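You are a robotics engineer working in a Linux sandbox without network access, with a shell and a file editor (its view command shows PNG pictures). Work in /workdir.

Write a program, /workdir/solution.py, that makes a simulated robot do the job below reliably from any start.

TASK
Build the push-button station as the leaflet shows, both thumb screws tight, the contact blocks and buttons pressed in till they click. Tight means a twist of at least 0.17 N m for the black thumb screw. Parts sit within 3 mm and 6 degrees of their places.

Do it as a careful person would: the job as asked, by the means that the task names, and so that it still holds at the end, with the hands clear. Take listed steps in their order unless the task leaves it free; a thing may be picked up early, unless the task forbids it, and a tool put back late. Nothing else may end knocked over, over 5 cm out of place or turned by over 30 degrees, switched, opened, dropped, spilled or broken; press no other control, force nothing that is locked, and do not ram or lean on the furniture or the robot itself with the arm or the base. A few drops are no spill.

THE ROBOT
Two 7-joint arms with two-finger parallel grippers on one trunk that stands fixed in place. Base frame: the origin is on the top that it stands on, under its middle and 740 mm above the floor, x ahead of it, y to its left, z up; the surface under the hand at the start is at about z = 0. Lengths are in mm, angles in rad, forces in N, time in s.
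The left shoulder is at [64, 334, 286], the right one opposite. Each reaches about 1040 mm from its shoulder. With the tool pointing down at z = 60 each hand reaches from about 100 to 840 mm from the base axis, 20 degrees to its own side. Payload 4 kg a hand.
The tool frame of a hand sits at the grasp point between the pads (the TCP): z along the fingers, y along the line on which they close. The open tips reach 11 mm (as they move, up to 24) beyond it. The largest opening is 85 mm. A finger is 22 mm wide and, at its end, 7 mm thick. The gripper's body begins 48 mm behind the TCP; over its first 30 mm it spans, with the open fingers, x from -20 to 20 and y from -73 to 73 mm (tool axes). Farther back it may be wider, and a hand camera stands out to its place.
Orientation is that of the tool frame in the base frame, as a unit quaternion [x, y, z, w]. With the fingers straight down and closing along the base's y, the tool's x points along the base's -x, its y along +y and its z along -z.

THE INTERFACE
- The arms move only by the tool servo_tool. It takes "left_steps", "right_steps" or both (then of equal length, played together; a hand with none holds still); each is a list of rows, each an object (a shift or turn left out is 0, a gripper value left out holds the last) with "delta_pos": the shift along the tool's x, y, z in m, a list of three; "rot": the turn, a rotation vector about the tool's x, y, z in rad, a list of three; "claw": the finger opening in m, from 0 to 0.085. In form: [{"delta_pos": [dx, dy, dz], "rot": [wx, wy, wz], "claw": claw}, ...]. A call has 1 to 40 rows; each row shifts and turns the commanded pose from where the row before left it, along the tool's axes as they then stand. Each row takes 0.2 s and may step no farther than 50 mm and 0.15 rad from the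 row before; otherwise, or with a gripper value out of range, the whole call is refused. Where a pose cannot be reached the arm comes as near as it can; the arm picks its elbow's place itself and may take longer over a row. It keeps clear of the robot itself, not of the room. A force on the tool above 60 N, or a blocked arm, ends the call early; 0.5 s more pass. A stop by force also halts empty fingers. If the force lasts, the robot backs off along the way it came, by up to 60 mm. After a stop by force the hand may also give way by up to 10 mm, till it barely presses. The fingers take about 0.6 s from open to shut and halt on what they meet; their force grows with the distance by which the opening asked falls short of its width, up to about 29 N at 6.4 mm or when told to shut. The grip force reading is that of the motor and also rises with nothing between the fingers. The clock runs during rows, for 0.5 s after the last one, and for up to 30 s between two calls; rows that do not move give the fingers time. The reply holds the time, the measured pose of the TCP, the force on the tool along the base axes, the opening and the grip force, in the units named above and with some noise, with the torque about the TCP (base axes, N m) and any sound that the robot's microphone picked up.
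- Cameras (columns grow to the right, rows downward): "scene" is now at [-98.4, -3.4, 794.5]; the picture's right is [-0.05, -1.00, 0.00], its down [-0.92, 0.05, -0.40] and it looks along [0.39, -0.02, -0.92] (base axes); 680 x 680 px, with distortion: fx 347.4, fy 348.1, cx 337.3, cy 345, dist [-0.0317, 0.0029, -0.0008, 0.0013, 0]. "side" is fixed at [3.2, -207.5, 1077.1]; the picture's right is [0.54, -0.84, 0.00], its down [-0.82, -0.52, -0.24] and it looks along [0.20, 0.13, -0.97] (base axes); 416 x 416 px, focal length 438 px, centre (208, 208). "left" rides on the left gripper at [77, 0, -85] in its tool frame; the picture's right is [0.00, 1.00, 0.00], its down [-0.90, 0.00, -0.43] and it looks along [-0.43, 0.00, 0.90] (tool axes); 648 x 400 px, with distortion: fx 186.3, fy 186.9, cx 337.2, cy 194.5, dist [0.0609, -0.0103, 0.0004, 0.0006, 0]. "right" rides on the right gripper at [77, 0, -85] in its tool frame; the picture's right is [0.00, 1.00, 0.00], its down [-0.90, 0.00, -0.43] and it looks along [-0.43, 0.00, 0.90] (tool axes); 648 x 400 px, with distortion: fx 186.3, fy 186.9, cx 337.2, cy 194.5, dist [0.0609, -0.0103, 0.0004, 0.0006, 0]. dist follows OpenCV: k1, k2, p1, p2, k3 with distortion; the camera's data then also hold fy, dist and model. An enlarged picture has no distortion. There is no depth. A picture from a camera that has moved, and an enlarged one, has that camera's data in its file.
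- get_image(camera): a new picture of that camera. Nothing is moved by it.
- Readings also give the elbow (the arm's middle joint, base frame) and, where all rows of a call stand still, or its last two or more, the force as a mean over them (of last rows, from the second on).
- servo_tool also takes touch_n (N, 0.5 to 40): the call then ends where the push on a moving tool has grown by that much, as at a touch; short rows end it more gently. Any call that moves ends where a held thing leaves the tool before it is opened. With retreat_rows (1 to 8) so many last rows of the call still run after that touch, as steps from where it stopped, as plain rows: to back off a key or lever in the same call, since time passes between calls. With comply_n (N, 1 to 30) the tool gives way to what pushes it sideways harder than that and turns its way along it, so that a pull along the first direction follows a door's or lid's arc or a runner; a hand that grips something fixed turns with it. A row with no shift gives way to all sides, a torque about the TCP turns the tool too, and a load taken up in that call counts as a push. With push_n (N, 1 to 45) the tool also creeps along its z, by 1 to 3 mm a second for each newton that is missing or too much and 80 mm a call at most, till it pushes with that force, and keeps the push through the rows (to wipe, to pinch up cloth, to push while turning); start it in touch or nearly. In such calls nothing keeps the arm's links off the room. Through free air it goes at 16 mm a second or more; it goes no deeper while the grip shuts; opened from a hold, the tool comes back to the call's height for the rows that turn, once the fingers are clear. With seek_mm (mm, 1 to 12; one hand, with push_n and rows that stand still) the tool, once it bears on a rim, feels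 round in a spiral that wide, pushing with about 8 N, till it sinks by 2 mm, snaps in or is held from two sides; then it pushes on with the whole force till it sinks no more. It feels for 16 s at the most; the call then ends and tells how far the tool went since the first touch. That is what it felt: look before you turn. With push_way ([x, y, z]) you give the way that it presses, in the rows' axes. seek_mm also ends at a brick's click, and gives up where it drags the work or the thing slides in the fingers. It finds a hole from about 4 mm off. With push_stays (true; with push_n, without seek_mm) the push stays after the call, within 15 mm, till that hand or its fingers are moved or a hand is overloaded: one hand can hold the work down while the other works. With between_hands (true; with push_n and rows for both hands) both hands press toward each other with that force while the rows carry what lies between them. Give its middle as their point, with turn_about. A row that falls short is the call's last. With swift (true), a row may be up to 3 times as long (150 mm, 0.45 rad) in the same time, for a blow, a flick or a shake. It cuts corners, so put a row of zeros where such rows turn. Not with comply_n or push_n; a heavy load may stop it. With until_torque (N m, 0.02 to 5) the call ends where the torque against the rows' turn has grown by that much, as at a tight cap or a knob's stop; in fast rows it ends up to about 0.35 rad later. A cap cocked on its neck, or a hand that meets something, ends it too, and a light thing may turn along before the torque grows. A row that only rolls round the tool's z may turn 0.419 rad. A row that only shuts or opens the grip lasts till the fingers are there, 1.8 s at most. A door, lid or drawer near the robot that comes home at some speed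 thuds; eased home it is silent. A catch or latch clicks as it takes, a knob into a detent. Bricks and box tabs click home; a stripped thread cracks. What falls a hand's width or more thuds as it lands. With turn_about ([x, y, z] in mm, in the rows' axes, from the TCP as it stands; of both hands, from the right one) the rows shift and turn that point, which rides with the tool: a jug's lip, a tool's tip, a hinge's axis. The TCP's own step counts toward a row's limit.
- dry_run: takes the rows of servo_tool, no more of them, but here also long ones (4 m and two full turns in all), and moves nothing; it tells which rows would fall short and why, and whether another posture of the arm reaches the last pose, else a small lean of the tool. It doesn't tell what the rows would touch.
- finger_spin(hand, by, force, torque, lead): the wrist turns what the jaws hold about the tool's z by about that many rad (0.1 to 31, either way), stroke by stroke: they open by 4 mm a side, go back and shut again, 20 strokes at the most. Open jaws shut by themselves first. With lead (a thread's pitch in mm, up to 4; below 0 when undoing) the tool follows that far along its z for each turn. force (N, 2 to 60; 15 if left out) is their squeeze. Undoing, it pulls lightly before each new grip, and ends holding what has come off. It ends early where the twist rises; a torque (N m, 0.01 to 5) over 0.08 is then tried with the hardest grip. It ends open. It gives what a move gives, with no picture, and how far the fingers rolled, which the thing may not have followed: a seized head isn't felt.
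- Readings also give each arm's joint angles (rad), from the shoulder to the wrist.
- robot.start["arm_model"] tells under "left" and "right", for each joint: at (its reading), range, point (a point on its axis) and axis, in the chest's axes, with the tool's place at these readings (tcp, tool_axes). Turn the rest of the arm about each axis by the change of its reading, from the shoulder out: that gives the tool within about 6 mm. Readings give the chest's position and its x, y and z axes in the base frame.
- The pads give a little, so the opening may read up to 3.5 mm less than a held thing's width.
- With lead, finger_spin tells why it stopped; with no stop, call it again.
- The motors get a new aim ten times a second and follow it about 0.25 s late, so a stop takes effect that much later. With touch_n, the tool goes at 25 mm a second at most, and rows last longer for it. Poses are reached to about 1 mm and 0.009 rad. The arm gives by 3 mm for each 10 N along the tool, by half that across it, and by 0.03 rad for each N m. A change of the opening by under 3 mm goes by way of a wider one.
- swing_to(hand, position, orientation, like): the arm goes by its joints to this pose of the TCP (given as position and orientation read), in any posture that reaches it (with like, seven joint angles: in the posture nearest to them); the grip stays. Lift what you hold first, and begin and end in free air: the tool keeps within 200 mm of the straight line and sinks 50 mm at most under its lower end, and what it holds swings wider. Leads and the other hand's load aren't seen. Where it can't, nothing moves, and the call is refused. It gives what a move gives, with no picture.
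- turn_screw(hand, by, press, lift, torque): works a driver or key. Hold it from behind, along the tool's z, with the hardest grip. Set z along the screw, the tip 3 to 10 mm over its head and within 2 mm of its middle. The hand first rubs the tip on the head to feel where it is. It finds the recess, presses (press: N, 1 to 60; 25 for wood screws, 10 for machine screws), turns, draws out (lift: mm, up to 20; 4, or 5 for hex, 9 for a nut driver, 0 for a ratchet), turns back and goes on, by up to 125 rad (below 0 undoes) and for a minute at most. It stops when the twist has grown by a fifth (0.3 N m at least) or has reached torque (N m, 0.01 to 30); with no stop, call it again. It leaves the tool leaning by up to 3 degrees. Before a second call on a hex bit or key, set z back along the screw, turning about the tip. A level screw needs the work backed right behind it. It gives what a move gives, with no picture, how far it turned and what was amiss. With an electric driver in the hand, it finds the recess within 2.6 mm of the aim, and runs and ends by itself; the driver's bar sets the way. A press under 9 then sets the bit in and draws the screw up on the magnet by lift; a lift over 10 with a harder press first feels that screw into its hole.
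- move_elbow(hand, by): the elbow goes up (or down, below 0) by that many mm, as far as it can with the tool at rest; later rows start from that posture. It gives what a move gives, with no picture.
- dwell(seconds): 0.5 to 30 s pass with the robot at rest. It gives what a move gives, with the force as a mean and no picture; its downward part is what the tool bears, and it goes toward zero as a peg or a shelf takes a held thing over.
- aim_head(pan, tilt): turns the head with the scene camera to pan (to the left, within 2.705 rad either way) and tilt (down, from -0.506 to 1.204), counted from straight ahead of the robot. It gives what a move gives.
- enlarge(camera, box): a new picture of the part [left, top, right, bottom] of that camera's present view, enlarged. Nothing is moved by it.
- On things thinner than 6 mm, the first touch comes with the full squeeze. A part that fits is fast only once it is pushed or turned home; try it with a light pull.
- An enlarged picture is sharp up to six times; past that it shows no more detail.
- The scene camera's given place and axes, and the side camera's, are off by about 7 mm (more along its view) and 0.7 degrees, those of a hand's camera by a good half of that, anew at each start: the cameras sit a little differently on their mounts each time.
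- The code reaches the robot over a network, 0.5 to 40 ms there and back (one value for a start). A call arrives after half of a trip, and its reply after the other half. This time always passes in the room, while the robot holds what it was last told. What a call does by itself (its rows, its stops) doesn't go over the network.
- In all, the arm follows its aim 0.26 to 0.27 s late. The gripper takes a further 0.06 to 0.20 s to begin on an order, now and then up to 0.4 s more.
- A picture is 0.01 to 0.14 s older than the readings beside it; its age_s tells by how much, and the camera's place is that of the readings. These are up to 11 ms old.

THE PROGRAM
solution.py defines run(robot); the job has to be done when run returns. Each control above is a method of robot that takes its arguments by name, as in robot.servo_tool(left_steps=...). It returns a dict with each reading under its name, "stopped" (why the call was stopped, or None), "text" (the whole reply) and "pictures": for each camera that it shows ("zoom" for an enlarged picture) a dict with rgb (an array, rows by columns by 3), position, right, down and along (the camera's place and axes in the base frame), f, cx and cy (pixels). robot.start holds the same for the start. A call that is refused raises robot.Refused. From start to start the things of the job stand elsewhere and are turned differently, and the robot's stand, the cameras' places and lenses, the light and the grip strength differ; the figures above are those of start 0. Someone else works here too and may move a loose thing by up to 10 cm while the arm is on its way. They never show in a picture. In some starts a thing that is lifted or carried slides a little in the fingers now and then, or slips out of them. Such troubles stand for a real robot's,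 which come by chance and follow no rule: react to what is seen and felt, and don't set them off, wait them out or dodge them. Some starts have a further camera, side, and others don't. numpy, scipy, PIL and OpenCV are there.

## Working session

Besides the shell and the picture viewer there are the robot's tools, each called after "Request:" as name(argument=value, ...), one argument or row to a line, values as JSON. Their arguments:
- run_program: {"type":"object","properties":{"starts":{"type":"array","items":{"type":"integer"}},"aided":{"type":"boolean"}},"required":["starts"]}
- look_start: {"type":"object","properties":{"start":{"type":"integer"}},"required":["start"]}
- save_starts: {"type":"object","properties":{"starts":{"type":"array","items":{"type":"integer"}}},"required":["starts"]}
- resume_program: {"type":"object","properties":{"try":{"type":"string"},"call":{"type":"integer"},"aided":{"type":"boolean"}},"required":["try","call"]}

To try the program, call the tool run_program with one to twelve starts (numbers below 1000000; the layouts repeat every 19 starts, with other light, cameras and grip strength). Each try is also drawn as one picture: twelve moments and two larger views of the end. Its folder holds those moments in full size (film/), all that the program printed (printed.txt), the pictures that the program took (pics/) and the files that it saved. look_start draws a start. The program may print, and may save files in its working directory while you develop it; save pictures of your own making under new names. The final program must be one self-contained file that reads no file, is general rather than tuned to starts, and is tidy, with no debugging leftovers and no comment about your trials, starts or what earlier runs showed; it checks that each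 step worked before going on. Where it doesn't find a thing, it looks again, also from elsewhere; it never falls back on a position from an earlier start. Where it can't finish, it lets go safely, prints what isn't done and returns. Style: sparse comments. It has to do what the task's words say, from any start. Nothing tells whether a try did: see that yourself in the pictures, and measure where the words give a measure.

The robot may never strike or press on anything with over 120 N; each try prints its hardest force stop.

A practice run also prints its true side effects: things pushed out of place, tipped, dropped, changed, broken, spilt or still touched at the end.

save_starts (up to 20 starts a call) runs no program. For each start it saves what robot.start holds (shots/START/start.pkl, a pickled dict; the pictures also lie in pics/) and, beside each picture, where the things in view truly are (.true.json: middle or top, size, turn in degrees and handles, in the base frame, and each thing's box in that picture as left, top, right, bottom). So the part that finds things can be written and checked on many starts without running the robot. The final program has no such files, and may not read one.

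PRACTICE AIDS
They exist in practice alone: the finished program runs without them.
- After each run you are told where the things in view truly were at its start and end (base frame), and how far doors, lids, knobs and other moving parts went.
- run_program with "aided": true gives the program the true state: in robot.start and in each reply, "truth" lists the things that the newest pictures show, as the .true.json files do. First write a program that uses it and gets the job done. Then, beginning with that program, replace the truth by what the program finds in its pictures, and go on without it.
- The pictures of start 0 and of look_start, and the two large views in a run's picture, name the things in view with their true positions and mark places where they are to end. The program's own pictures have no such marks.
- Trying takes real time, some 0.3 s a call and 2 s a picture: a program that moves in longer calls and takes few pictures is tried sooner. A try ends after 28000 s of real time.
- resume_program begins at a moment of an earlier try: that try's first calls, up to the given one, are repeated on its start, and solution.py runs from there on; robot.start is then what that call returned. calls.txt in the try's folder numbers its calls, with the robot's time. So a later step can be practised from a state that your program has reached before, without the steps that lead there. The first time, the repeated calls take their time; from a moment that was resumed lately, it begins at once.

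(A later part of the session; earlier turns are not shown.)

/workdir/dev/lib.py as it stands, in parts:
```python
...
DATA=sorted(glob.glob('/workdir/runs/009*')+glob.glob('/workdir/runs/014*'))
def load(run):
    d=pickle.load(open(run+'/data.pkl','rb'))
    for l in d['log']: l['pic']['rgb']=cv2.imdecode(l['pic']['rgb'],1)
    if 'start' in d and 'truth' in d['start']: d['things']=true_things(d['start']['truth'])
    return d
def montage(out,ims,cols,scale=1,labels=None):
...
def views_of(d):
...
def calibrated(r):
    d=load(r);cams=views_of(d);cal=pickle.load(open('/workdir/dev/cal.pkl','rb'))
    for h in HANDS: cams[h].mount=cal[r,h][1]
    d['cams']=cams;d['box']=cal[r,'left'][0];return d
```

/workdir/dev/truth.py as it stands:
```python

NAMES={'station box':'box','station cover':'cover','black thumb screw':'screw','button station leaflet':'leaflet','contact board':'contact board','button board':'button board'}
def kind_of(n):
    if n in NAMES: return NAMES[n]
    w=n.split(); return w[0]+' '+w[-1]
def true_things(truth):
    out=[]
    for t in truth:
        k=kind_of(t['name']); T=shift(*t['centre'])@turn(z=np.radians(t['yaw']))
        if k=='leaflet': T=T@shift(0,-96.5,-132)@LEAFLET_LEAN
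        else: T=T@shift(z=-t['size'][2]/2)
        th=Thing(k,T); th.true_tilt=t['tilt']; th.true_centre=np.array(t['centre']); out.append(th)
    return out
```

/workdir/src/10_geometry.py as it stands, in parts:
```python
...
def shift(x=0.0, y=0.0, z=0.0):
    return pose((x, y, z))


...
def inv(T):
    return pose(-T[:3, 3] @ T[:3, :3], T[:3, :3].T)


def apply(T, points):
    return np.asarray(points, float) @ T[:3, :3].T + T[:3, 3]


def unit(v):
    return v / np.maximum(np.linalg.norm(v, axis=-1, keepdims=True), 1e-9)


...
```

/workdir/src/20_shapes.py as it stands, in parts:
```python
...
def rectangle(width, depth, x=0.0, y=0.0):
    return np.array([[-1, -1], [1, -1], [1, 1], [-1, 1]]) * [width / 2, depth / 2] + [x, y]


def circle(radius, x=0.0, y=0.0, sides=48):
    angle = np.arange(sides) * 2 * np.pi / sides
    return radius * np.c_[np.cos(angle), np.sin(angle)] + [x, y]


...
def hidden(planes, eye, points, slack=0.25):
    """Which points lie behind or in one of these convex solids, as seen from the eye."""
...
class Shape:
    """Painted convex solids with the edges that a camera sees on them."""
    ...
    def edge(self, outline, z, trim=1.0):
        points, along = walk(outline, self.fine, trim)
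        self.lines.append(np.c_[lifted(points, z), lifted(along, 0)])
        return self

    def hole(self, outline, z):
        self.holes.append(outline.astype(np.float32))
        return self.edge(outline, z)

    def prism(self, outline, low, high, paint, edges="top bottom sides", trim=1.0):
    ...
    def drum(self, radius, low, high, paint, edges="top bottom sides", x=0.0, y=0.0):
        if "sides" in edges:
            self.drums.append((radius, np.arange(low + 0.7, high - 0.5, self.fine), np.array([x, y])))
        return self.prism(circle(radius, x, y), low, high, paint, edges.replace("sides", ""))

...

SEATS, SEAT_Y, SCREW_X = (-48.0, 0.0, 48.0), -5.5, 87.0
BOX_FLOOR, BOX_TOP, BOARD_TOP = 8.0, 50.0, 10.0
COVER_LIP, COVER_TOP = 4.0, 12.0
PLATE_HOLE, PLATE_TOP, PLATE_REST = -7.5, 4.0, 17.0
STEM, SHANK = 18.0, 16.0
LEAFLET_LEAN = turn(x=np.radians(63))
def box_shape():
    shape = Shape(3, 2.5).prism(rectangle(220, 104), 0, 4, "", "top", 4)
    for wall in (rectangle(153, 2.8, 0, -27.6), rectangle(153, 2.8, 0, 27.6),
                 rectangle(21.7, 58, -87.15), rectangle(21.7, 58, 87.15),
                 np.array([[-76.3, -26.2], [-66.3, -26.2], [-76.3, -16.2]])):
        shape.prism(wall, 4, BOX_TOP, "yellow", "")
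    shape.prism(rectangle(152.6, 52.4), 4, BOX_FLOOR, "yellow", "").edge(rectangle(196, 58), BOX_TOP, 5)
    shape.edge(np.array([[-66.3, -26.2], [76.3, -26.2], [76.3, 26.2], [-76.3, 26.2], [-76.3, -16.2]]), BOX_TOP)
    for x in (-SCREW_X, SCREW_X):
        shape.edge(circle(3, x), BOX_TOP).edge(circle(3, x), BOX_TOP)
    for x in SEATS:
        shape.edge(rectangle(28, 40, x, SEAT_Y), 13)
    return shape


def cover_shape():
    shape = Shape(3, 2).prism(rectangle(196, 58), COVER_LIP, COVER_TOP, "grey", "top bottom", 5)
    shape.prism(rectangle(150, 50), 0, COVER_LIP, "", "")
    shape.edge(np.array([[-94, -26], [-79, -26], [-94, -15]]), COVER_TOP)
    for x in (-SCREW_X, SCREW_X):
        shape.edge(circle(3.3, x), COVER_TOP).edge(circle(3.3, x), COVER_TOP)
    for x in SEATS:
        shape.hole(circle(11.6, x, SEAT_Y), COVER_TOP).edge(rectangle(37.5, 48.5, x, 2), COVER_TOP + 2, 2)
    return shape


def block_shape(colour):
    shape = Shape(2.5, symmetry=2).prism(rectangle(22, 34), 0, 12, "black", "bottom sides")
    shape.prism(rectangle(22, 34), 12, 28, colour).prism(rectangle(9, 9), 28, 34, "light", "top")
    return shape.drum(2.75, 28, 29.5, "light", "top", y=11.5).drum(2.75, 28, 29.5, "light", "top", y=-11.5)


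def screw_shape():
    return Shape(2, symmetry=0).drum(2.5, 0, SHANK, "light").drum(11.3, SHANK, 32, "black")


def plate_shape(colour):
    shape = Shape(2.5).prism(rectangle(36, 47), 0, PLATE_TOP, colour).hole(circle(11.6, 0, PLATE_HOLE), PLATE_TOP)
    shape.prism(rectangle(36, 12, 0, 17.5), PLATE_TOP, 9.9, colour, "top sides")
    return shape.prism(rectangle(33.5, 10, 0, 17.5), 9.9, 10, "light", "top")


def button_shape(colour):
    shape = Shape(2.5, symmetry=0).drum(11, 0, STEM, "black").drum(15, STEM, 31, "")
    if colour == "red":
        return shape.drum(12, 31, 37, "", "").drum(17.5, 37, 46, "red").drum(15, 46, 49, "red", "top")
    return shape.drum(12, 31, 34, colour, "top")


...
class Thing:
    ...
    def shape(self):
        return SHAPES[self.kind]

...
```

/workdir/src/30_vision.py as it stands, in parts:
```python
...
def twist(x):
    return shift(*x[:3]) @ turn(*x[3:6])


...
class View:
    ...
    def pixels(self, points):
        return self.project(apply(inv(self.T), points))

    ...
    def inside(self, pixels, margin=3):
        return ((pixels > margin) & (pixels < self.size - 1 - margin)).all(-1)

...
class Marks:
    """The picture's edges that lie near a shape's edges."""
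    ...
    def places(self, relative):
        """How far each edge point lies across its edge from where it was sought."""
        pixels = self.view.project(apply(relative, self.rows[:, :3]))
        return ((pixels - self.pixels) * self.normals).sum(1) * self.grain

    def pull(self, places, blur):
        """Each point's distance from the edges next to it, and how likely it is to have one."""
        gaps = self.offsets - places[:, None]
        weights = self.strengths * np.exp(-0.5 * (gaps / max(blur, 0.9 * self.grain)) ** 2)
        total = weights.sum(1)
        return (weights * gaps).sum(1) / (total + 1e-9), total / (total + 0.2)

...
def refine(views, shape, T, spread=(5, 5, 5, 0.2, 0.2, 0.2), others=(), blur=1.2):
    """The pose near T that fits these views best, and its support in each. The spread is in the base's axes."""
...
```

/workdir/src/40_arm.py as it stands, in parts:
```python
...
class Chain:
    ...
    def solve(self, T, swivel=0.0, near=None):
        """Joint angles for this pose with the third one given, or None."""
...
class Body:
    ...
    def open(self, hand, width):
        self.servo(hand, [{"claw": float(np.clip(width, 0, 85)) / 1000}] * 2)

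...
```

View /workdir/v/a.png

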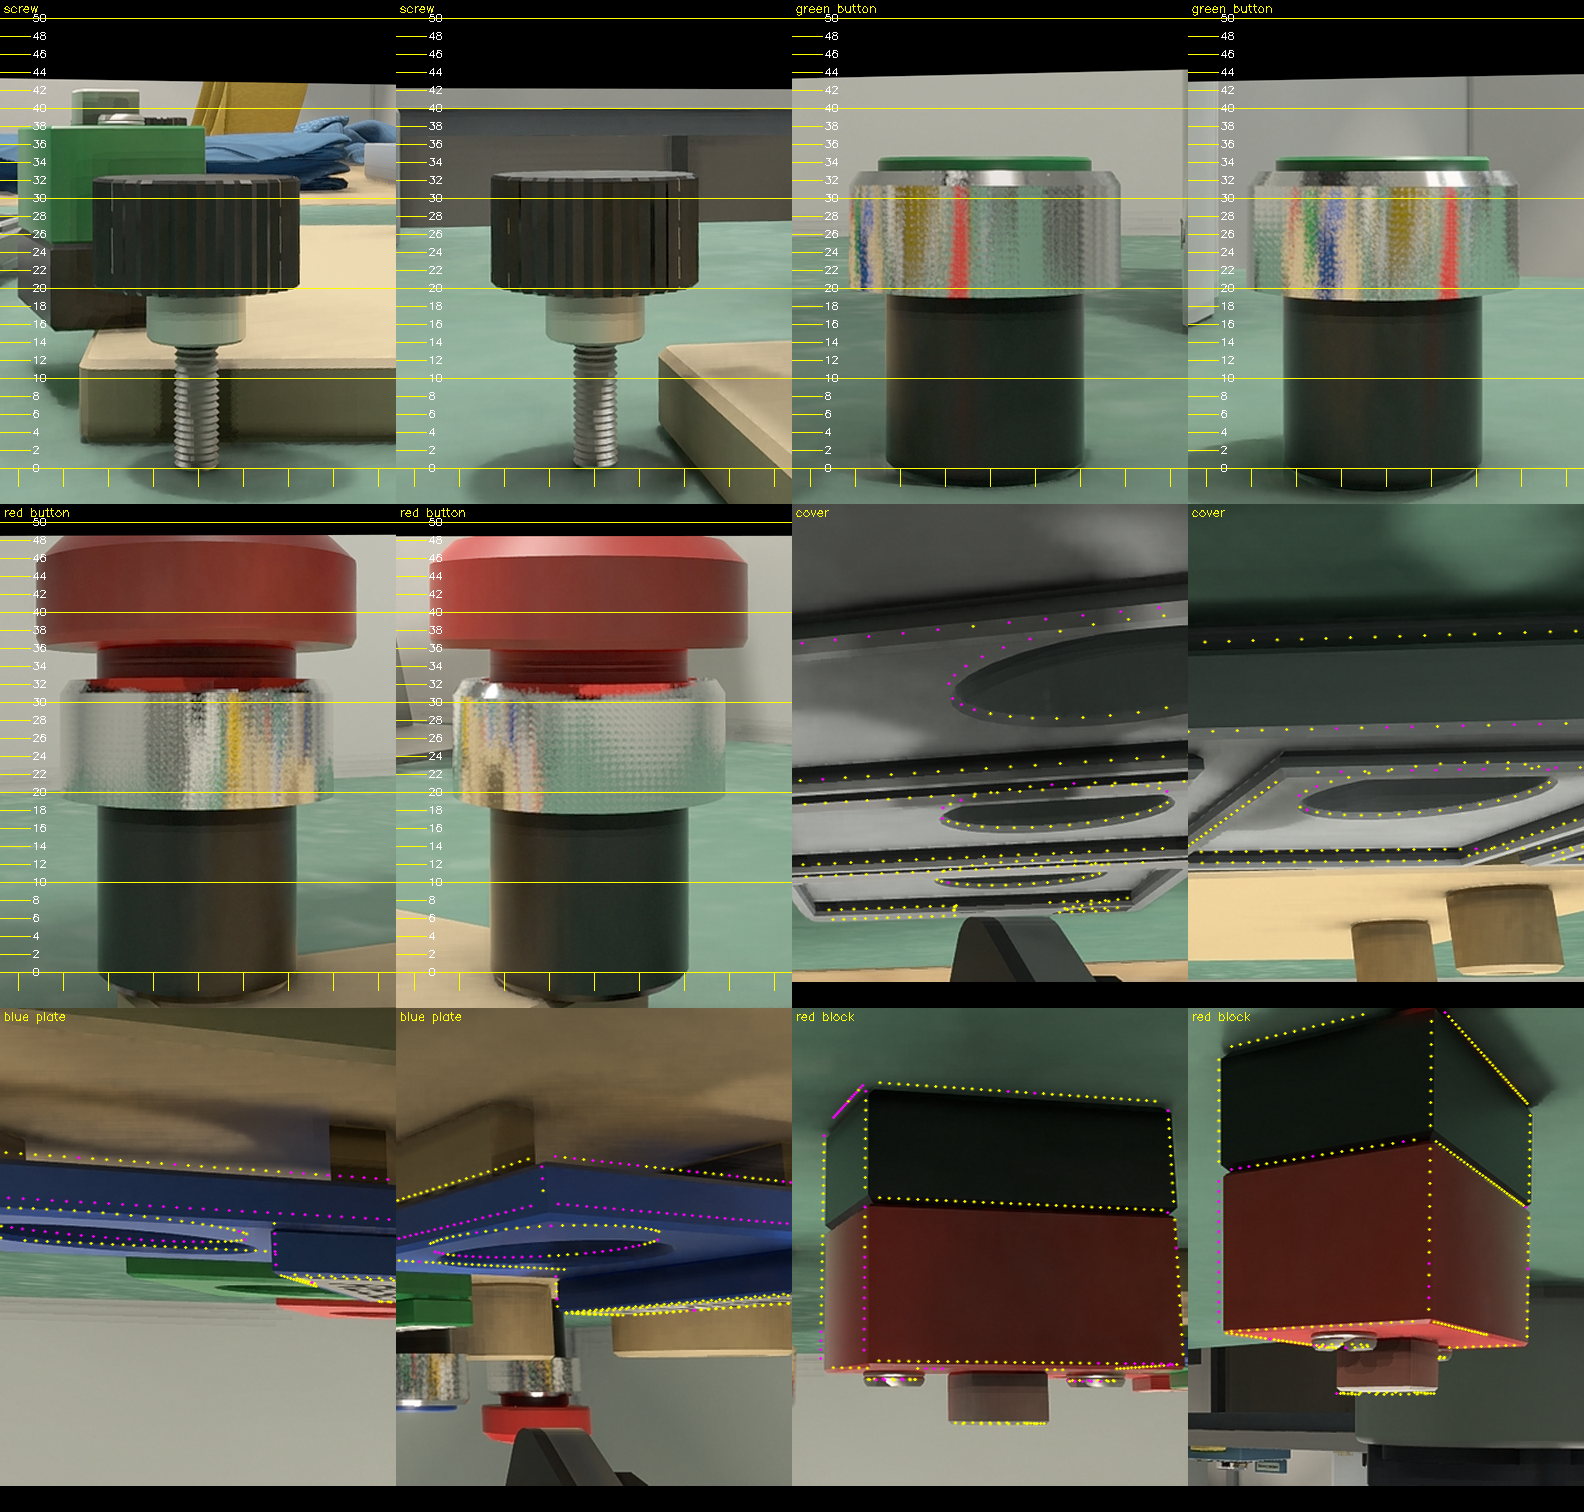

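```bash
cd /workdir && python3 - <<'EOF'
s=open('/workdir/src/20_shapes.py').read()
s=s.replace("PLATE_HOLE, PLATE_TOP, PLATE_REST = -7.5, 4.0, 17.0","PLATE_HOLE, PLATE_TOP, PLATE_REST = -7.5, 5.0, 17.0").replace("STEM, SHANK = 18.0, 16.0","STEM, SHANK = 20.0, 14.0")
s=s.replace("""    return Shape(2, symmetry=0).drum(2.5, 0, SHANK, "light").drum(11.3, SHANK, 32, "black")""",
"""    shape = Shape(2, symmetry=0).drum(2.4, 0, SHANK, "light", "bottom sides").drum(5.5, SHANK, 20, "light", "bottom sides")
    return shape.drum(11.3, 20, 32, "black")""")
s=s.replace("""    shape = Shape(2.5, symmetry=0).drum(11, 0, STEM, "black").drum(15, STEM, 31, "")
    if colour == "red":
        return shape.drum(12, 31, 37, "", "").drum(17.5, 37, 46, "red").drum(15, 46, 49, "red", "top")
    return shape.drum(12, 31, 34, colour, "top")""",
"""    shape = Shape(2.5, symmetry=0).drum(11, 0.5, STEM, "black").drum(15, STEM, 31.5, "").drum(13.8, 31.5, 33, "", "top")
    if colour == "red":
        return shape.drum(11, 33, 37.5, "red", "sides").drum(17.5, 37.5, 47, "red").drum(14, 47, 50, "red", "top")
    return shape.drum(11.8, 33, 34, colour, "top")""")
open('/workdir/src/20_shapes.py','w').write(s)
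EOF
cat > dev/dims.py <<'EOF'
exec(open('/workdir/dev/lib.py').read())
cal=pickle.load(open('/workdir/dev/cal.pkl','rb'))
sets={}
for r in DATA+['runs/015_start0']:
    if r in DATA: d=calibrated(r)
    else: d=load(r);views_of(d)['right'].mount=cal[DATA[0],'right'][1]
    for i,t in enumerate(d['things']):
        V=[l['view'] for l in d['log'] if l['tag']==i and l['cam']!='scene']
        if V and t.true_tilt<2: sets.setdefault(t.kind if t.kind=='red button' else t.sort,[]).append((t,V,[o for o in d['things'] if o is not t and o.sort not in('leaflet',) and np.linalg.norm(o.middle-t.middle)<200]))
    d=None
for k in sys.argv[1:]:
    obs=[];names={}
    for t,V,others in sets[k]:
        sh=t.shape
        T,s=refine(V,sh,t.T,(2,2,2,.01,.01,.03),blur=1.5)
        for v in V:
            A,q=refine([v],sh,T,(2,2,.6,.004,.004,.03),blur=1,others=others)
            if q[0]<.5: continue
            m=Marks(v,sh,A,1.2,others);rel=inv(v.T)@A;p0=m.places(rel)
            Jp=np.transpose([(m.places(inv(v.T)@A@twist(e*1e-3))-p0)*1e3 for e in np.eye(6)])
            rows=m.rows.copy();keys=[];nr=[]
            for row in rows:
                key=None
                for gi,L in enumerate(sh.lines):
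                    if len(L)>1 and abs(L[0,2]-row[2])<1e-6 and np.abs(L[:,:6]-row[:6]).sum(1).min()<1e-6:
                        c=L[:,:2].mean(0);n=np.array([row[4],-row[3],0]);rad=np.linalg.norm(L[:,:2]-c,axis=1)
                        if rad.std()<.2: key=(f'ring r{rad.mean():.1f} z{row[2]:.1f}','r')
                        else:
                            ax=int(abs(n[1])>.5);e=np.ptp(L[:,:2],axis=0)
                            key=(f'rect {e[0]:.0f}x{e[1]:.0f} z{row[2]:.1f}','x' if ax==0 and abs(n[0])>.99 else ('y+' if n[1]>.99 else 'y-' if n[1]<-.99 else 'd'))
                        break
                if key is None:
                    n=unit(np.r_[row[:2],0]);key=(f'side r{np.hypot(*row[:2]):.1f}','r')
                keys.append(key);nr.append(n)
            m.rows=rows.copy();m.rows[:,:3]+=.01*np.array(nr);dr=(m.places(rel)-p0)*100
            m.rows=rows.copy();m.rows[:,2]+=.01;dz=(m.places(rel)-p0)*100;m.rows=rows
            ir=[names.setdefault(q,len(names)) for q in keys];iz=[names.setdefault((q[0],'z'),len(names)) for q in keys]
            obs.append((m,p0,Jp,dr,dz,np.array(ir),np.array(iz),(A-t.T)[2,3]))
    n=len(names);g=np.zeros(n);X=[np.zeros(6) for o in obs]
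    for blur in (.6,.5,.4,.3,.3,.25,.2,.2,.2,.2):
        H=np.eye(n)/.7**2;b=-g/.7**2;back=[];W=np.zeros(n);C=np.zeros(n)
        for (m,p0,Jp,dr,dz,ir,iz,z0),x in zip(obs,X):
            Jg=np.zeros((len(p0),n));Jg[np.arange(len(p0)),ir]=dr;Jg[np.arange(len(p0)),iz]=dz
            gap,w=m.pull(p0+Jp@x+Jg@g,blur);np.add.at(W,ir,w);np.add.at(C,ir,1);w=w/(blur**2*6)
            P=np.diag(1/np.array([3,3,.5,.004,.004,.05])**2);Hp=Jp.T*w@Jp+P;bp=Jp.T@(w*gap)-P@(x+[0,0,z0,0,0,0]);Hpg=Jp.T*w@Jg
            Hi=np.linalg.inv(Hp);H+=Jg.T*w@Jg-Hpg.T@Hi@Hpg;b+=Jg.T@(w*gap)-Hpg.T@Hi@bp;back.append((Hi,bp,Hpg))
        dg=np.linalg.solve(H,b);g+=dg
        X=[x+Hi@(bp-Hpg@dg) for x,(Hi,bp,Hpg) in zip(X,back)]
    print('==',k,len(obs),'z',np.mean([x[2]+o[-1] for x,o in zip(X,obs)]).round(2))
    for nm in sorted({q[0] for q in names}):
        print('  ',nm,' '.join(f"{q[1]}:{g[i]:+.2f}"+(f"({W[i]/C[i]:.1f})" if C[i] else '') for q,i in sorted(names.items()) if q[0]==nm and not(q[1]=='z' and nm.startswith('side'))))
EOF
python3 dev/dims.py block screw plate button "red button" cover box
```

```text
== block 34 z 0.02
   rect 22x34 z0.0 x:-0.02(0.7) y+:+0.01(0.7) y-:+0.04(0.7) z:+0.42
   rect 22x34 z12.0 x:-0.01(0.8) y+:-0.02(0.8) y-:+0.02(0.8) z:+0.59
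   rect 22x34 z28.0 x:-0.09(0.8) y+:-0.09(0.8) y-:-0.11(0.8) z:+0.22
   rect 9x9 z34.0 x:-0.00(0.8) y+:-0.00(0.8) y-:-0.02(0.8) z:-0.41
   ring r2.7 z29.5 r:+0.10(0.7) z:+0.45
   side r20.2 r:-0.11(0.7)
== screw 28 z 0.03
   ring r11.3 z20.0 r:+0.07(0.6) z:+0.51
   ring r11.3 z32.0 r:-0.24(0.7) z:+0.22
   ring r2.4 z0.0 r:-0.43(0.6) z:+0.35
   ring r5.5 z14.0 r:-0.25(0.8) z:+0.47
   side r11.3 r:+0.16(0.8)
   side r2.4 r:-0.14(0.6)
   side r5.5 r:-0.05(0.7)
== plate 22 z -0.0
   rect 34x10 z10.0 x:-0.13(0.8) y+:-0.89(0.8) y-:+0.62(0.8) z:-0.31
   rect 36x12 z9.9 x:-0.03(0.8) y+:-0.90(0.8) y-:+0.88(0.7) z:-0.18
   rect 36x47 z0.0 x:+0.01(0.7) y+:-0.73(0.8) y-:+0.62(0.7) z:+0.44
   rect 36x47 z5.0 x:-0.11(0.7) y+:-0.45(0.5) y-:+0.93(0.8) z:-0.13
   ring r11.6 z5.0 r:+0.10(0.7) z:-0.03
   side r21.4 r:-0.21(0.4)
   side r29.6 r:-0.49(0.5)
== button 32 z 0.01
   ring r11.0 z0.5 r:-0.00(0.7) z:+0.02
   ring r11.8 z34.0 r:-0.03(0.8) z:+0.23
   ring r13.8 z33.0 r:+0.21(0.8) z:+0.04
   ring r15.0 z20.0 r:+0.04(0.7) z:+0.31
   ring r15.0 z31.5 r:-0.03(0.7) z:-0.27
   side r11.0 r:-0.08(0.8)
   side r15.0 r:-0.07(0.6)
== red button 12 z -0.1
   ring r11.0 z0.5 r:+0.20(0.7) z:+0.61
   ring r13.8 z33.0 r:-0.46(0.7) z:-0.09
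   ring r14.0 z50.0 r:+0.53(0.3) z:-0.85
   ring r15.0 z20.0 r:+0.01(0.7) z:+0.25
   ring r15.0 z31.5 r:+0.39(0.6) z:-0.10
   ring r17.5 z37.5 r:-0.26(0.7) z:-0.84
   ring r17.5 z47.0 r:-0.10(0.8) z:-1.27
   side r11.0 r:-0.01(0.8)
   side r15.0 r:-0.02(0.7)
   side r17.5 r:-0.12(0.8)
== cover 12 z 0.18
   rect 13x10 z12.0 d:-0.11(0.8) x:+0.66(0.8) y-:+0.34(0.8) z:+1.03
   rect 196x58 z12.0 x:-0.32(0.8) y+:-0.49(0.8) y-:+0.15(0.8) z:+0.05
   rect 196x58 z4.0 y+:-0.77(0.8) y-:-0.72(0.6) z:+1.30
   rect 38x48 z14.0 x:+0.11(0.8) y+:-0.78(0.8) y-:+0.18(0.7) z:+0.69
   ring r11.6 z12.0 r:-0.07(0.8) z:+0.73
   ring r3.3 z12.0 r:-0.21(0.8) z:+0.53
== box 72 z 0.02
   rect 153x52 z50.0 d:-0.11(0.8) x:-0.12(0.8) y+:+0.07(0.8) y-:+0.04(0.8) z:+0.54
   rect 196x58 z50.0 x:-0.14(0.8) y+:-0.08(0.8) y-:-0.09(0.8) z:+0.14
   rect 220x104 z4.0 x:-0.36(0.8) y+:-0.48(0.8) y-:-0.44(0.8) z:+1.14
   rect 28x40 z13.0 x:+0.20(0.8) y+:+0.54(0.8) y-:+0.00(0.8) z:+0.57
   ring r3.0 z50.0 r:-0.19(0.8) z:+0.66
```

```bash
cd /workdir && python3 - <<'EOF'
s=open('/workdir/src/20_shapes.py').read()
s=s.replace("PLATE_HOLE, PLATE_TOP, PLATE_REST = -7.5,","PLATE_HOLE, PLATE_TOP, PLATE_REST = -7.0,").replace("(-48.0, 0.0, 48.0), -5.5, 87.0","(-48.0, 0.0, 48.0), -5.0, 87.0")
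s=s.replace("""shape.drum(11, 33, 37.5, "red", "sides").drum(17.5, 37.5, 47, "red").drum(14, 47, 50, "red", "top")""","""shape.drum(11, 33, 36.5, "red", "sides").drum(17.4, 36.5, 45.7, "red").drum(14.5, 45.7, 49, "red", "")""")
s=s.replace("drum(11.3, 20, 32","drum(11.25, 20, 32").replace("drum(2.4, 0, SHANK","drum(2.3, 0, SHANK").replace("drum(13.8, 31.5, 33","drum(13.9, 31.2, 33").replace("drum(15, STEM, 31.5","drum(15, STEM, 31.2")
s=s.replace("rectangle(33.5, 10, 0, 17.5)","rectangle(33.2, 9.7, 0, 17.5)").replace('9.9, 10, "light"','9.9, 10, "light"')
s=s.replace("[[-94, -26], [-79, -26], [-94, -15]]","[[-94.5, -26], [-79, -26], [-94.5, -15]]")
open('/workdir/src/20_shapes.py','w').write(s)
s=open('/workdir/dev/dims.py').read()
s=s.replace("if rad.std()<.2: key=(f'ring r{rad.mean():.1f} z{row[2]:.1f}','r')","if rad.std()<.2: key=(f'ring r{rad.mean():.1f} z{row[2]:.1f}','r' if abs(n[1])<.6 else 'y+' if n[1]>0 else 'y-')")
s=s.replace("H=np.eye(n)/.7**2;b=-g/.7**2","pr=np.array([(.02 if q[0] in FIX and q[1]=='z' else .7) for q in names]);H=np.diag(pr**-2.);b=-g/pr**2")
s=s.replace("sets={}","sets={};FIX=('rect 196x58 z50.0','rect 153x52 z50.0','ring r3.0 z50.0','ring r11.6 z12.0','ring r3.3 z12.0','ring r11.6 z5.0','rect 36x47 z5.0')")
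open('/workdir/dev/dims.py','w').write(s)
EOF
python3 dev/dims.py plate cover box
```

```text
== plate 22 z -0.0
   rect 33x10 z10.0 x:+0.00(0.8) y+:-0.11(0.8) y-:+0.14(0.8) z:-0.23
   rect 36x12 z9.9 x:-0.05(0.8) y+:-0.26(0.8) y-:+0.25(0.7) z:-0.11
   rect 36x47 z0.0 x:-0.02(0.7) y+:-0.14(0.8) y-:-0.01(0.7) z:+0.45
   rect 36x47 z5.0 x:-0.12(0.7) y+:+0.20(0.5) y-:+0.27(0.8) z:-0.01
   ring r11.6 z5.0 r:+0.13(0.8) y+:+0.32(0.8) y-:-0.09(0.8) z:+0.01
   side r21.4 r:-0.04(0.6)
   side r29.6 r:-0.02(0.7)
== cover 12 z 0.68
   rect 14x10 z12.0 d:+0.15(0.8) x:+0.45(0.8) y-:+0.02(0.8) z:+0.10
   rect 196x58 z12.0 x:-0.13(0.8) y+:-0.03(0.8) y-:-0.17(0.8) z:-0.80
   rect 196x58 z4.0 y+:-0.32(0.8) y-:-0.89(0.6) z:+0.71
   rect 38x48 z14.0 x:+0.09(0.8) y+:-0.38(0.8) y-:+0.60(0.8) z:+0.36
   ring r11.6 z12.0 r:-0.04(0.8) y+:-0.05(0.8) y-:-0.06(0.8) z:+0.01
   ring r3.3 z12.0 r:-0.20(0.8) y+:-0.23(0.8) y-:-0.21(0.8) z:+0.00
== box 72 z 0.47
   rect 153x52 z50.0 d:-0.10(0.8) x:-0.10(0.8) y+:+0.08(0.8) y-:+0.05(0.8) z:+0.03
   rect 196x58 z50.0 x:-0.31(0.8) y+:-0.13(0.8) y-:-0.14(0.8) z:-0.04
   rect 220x104 z4.0 x:-0.40(0.8) y+:-0.47(0.8) y-:-0.49(0.8) z:+0.76
   rect 28x40 z13.0 x:+0.20(0.8) y+:+0.05(0.8) y-:+0.49(0.8) z:+0.11
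   ring r3.0 z50.0 r:-0.19(0.8) y+:-0.19(0.8) y-:-0.20(0.8) z:+0.07
```

```bash
cd /workdir && python3 - <<'EOF'
s=open('/workdir/src/20_shapes.py').read()
s=s.replace("PLATE_HOLE, PLATE_TOP, PLATE_REST = -7.0,","PLATE_HOLE, PLATE_TOP, PLATE_REST = -6.6,")
s=s.replace("""shape = Shape(3, 2.5).prism(rectangle(220, 104), 0, 4, "", "top", 4)""","""shape = Shape(3, 2.5).prism(rectangle(219.4, 103.2), 0, 4.2, "", "top", 4)""")
s=s.replace(".edge(rectangle(196, 58), BOX_TOP, 5)",".edge(rectangle(195.5, 57.8), BOX_TOP, 5)")
s=s.replace("shape.edge(circle(3, x), BOX_TOP).edge(circle(3, x), BOX_TOP)","shape.edge(circle(2.8, x), BOX_TOP)").replace("rectangle(28, 40, x, SEAT_Y), 13","rectangle(28.4, 40.5, x, SEAT_Y), 13")
s=s.replace("""shape = Shape(3, 2).prism(rectangle(196, 58), COVER_LIP, COVER_TOP, "grey", "top bottom", 5)""","""shape = Shape(3, 2).prism(rectangle(195.8, 57.8), COVER_LIP, 11.4, "grey", "top", 5)""")
s=s.replace("shape.edge(circle(3.3, x), COVER_TOP).edge(circle(3.3, x), COVER_TOP)","shape.edge(circle(3.1, x), COVER_TOP)").replace("rectangle(37.5, 48.5, x, 2)","rectangle(37.6, 48.7, x, 1.5)").replace("[[-94.5, -26], [-79, -26], [-94.5, -15]]","[[-95, -26], [-79, -26], [-95, -14.6]]")
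s=s.replace("shape = Shape(2.5).prism(rectangle(36, 47), 0, PLATE_TOP, colour).hole(circle(11.6,","shape = Shape(2.5).prism(rectangle(36, 47), 0, PLATE_TOP, colour).hole(circle(11.7,")
s=s.replace("rectangle(9, 9), 28, 34,","rectangle(9, 9), 28, 33.3,").replace("drum(2.75, 28","drum(2.85, 28")
open('/workdir/src/20_shapes.py','w').write(s)
EOF
python3 dev/cal2.py | awk '{printf "%s %s rms %s; ", $1,$2,$9}'; cat > dev/col1.py <<'EOF'
exec(open('/workdir/dev/lib.py').read())
def feats(rgb):
    l=np.log(rgb+8.);return np.stack([l[...,0]-l[...,1],l[...,2]-l[...,1],l.max(-1)],-1)
S={};Z={}
for r in DATA:
    d=calibrated(r);box=[t for t in d['things'] if t.kind=='box'][0];box.T=d['box']
    v=[l['view'] for l in d['log'] if l['cam']=='scene' and l['tag']==d['things'].index(box)][0];best=None
    for dx,dy in product((-18,-9,0,9,18),repeat=2):
        A,s=refine([v],box.shape,shift(dx,dy,0)@box.T,(8,8,8,.02,.02,.02),blur=4)
        if not best or s[0]>best[0]: best=s[0],A
    A,s=refine([v],box.shape,best[1],(8,8,10,.01,.01,.02));v.camera.mount=inv(v.base)@box.T@inv(A)@v.base
    tab={}
    for c in d['cams']:
        F=np.concatenate([feats(l['view'].rgb[::8,::8]).reshape(-1,3) for l in d['log'] if l['cam']==c and l['tag']!='all'])
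        F=F[(F[:,0]<-.15)&(F[:,0]>-.8)&(F[:,1]<.1)&(F[:,1]>-.45)];tab[c]=np.median(F,0)
        S.setdefault(('table',c=='scene'),[]).append(F[::50]-tab[c])
    print(r[-3:],round(s[0],2),*[tab[c] for c in tab])
    for i,t in enumerate(d['things']):
        if t.true_tilt>3: continue
        for l in d['log']:
            if l['tag']==i or (t.sort in('board','leaflet') and l['tag']=='tile'):
                v=l['view'];T,s=refine([v],t.shape,t.T,(3,3,1,.01,.01,.03),blur=2)
                if s[0]<.55 and t.sort!='leaflet': continue
                if l['cam']!='scene': Z.setdefault(t.sort,[]).append((refine([v],t.shape,T)[0]-t.T)[2,3])
                P,N,C=t.shape.skin;eye=apply(inv(T),v.T[:3,3]);k=((unit(eye-P)*N).sum(1)>.3)&~hidden(t.shape.planes,eye,P);u=v.pixels(apply(T,P));k&=v.inside(u)
                u=u[k].round().astype(int);F=feats(v.rgb[u[:,1],u[:,0]])-tab[l['cam']]
                for c in set(C[k]): S.setdefault((c if t.sort!='leaflet' else 'leaf',l['cam']=='scene'),[]).append(F[C[k]==c][::1+len(F)//150])
print({k:(np.median(z).round(2),np.std(z).round(2)) for k,z in Z.items()})
S={k:np.concatenate(v) for k,v in S.items() if k[0]};pickle.dump(S,open('/workdir/dev/col.pkl','wb'))
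col=dict(table=(90,160,120),red=(255,40,40),green=(0,255,0),blue=(60,90,255),yellow=(255,220,0),wood=(200,140,80),grey=(150,150,150),black=(200,0,200),light=(255,255,255),leaf=(0,255,255))
ims=[]
for sc in(True,False):
  for ax in(0,1):
    im=np.zeros((480,720,3),np.uint8)
    def px(F): return (np.c_[360+F[:,0]*200-80,200-F[:,1]*140] if ax==0 else np.c_[360+F[:,0]*200-80,200-F[:,2]*120]).astype(int)
    for g in np.arange(-2,2.1,.5):
        p=px(np.array([[g,g,g]]))[0];cv2.line(im,(p[0],0),(p[0],480),(50,50,50));cv2.line(im,(0,p[1]),(720,p[1]),(50,50,50));cv2.putText(im,str(g),(p[0],470),0,.4,(255,255,255));cv2.putText(im,str(g),(0,p[1]),0,.4,(255,255,255))
    for (c,s),F in S.items():
        if s==sc:
            for p in px(F[np.random.permutation(len(F))[:1200]]): cv2.circle(im,tuple(p),0,col[c],-1)
    ims.append(im)
montage('v/a.png',ims,2,1,['scene a-b','scene a-L','hand a-b','hand a-L'])
EOF
python3 dev/col1.py
```

```text
rt0 left rms 0.138; rt0 right rms 0.137; 210 left rms 0.094; 210 right rms 0.093; 218 left rms 0.103; 218 right rms 0.125; 219 left rms 0.197; 219 right rms 0.130; 222 left rms 0.094; 222 right rms 0.065; 224 left rms 0.148; 224 right rms 0.156; 225 left rms 0.141; 225 right rms 0.103; 227 left rms 0.085; 227 right rms 0.138; rt0 0.99 [-0.31 -0.16  4.9 ] [-0.3  -0.16  4.79] [-0.26 -0.19  4.77]
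210 0.95 [-0.33 -0.15  4.9 ] [-0.32 -0.11  4.79] [-0.36 -0.13  4.72]
218 1.0 [-0.31 -0.21  4.86] [-0.32 -0.17  4.82] [-0.26 -0.21  4.88]
219 0.99 [-0.25 -0.21  5.01] [-0.25 -0.19  4.93] [-0.26 -0.17  4.91]
222 1.0 [-0.31 -0.15  4.84] [-0.31 -0.17  4.65] [-0.29 -0.18  4.68]
224 0.93 [-0.39 -0.12  4.83] [-0.29 -0.15  4.77] [-0.3  -0.19  4.87]
225 1.0 [-0.31 -0.2   4.78] [-0.27 -0.17  4.7 ] [-0.29 -0.2   4.71]
227 0.99 [-0.28 -0.21  4.85] [-0.29 -0.18  4.87] [-0.27 -0.19  4.83]
{'box': (np.float64(-0.02), np.float64(0.15)), 'plate': (np.float64(-1.08), np.float64(0.42)), 'block': (np.float64(-1.08), np.float64(0.84)), 'screw': (np.float64(-0.52), np.float64(0.98)), 'button': (np.float64(-0.4), np.float64(0.53)), 'cover': (np.float64(0.36), np.float64(0.28))}
```

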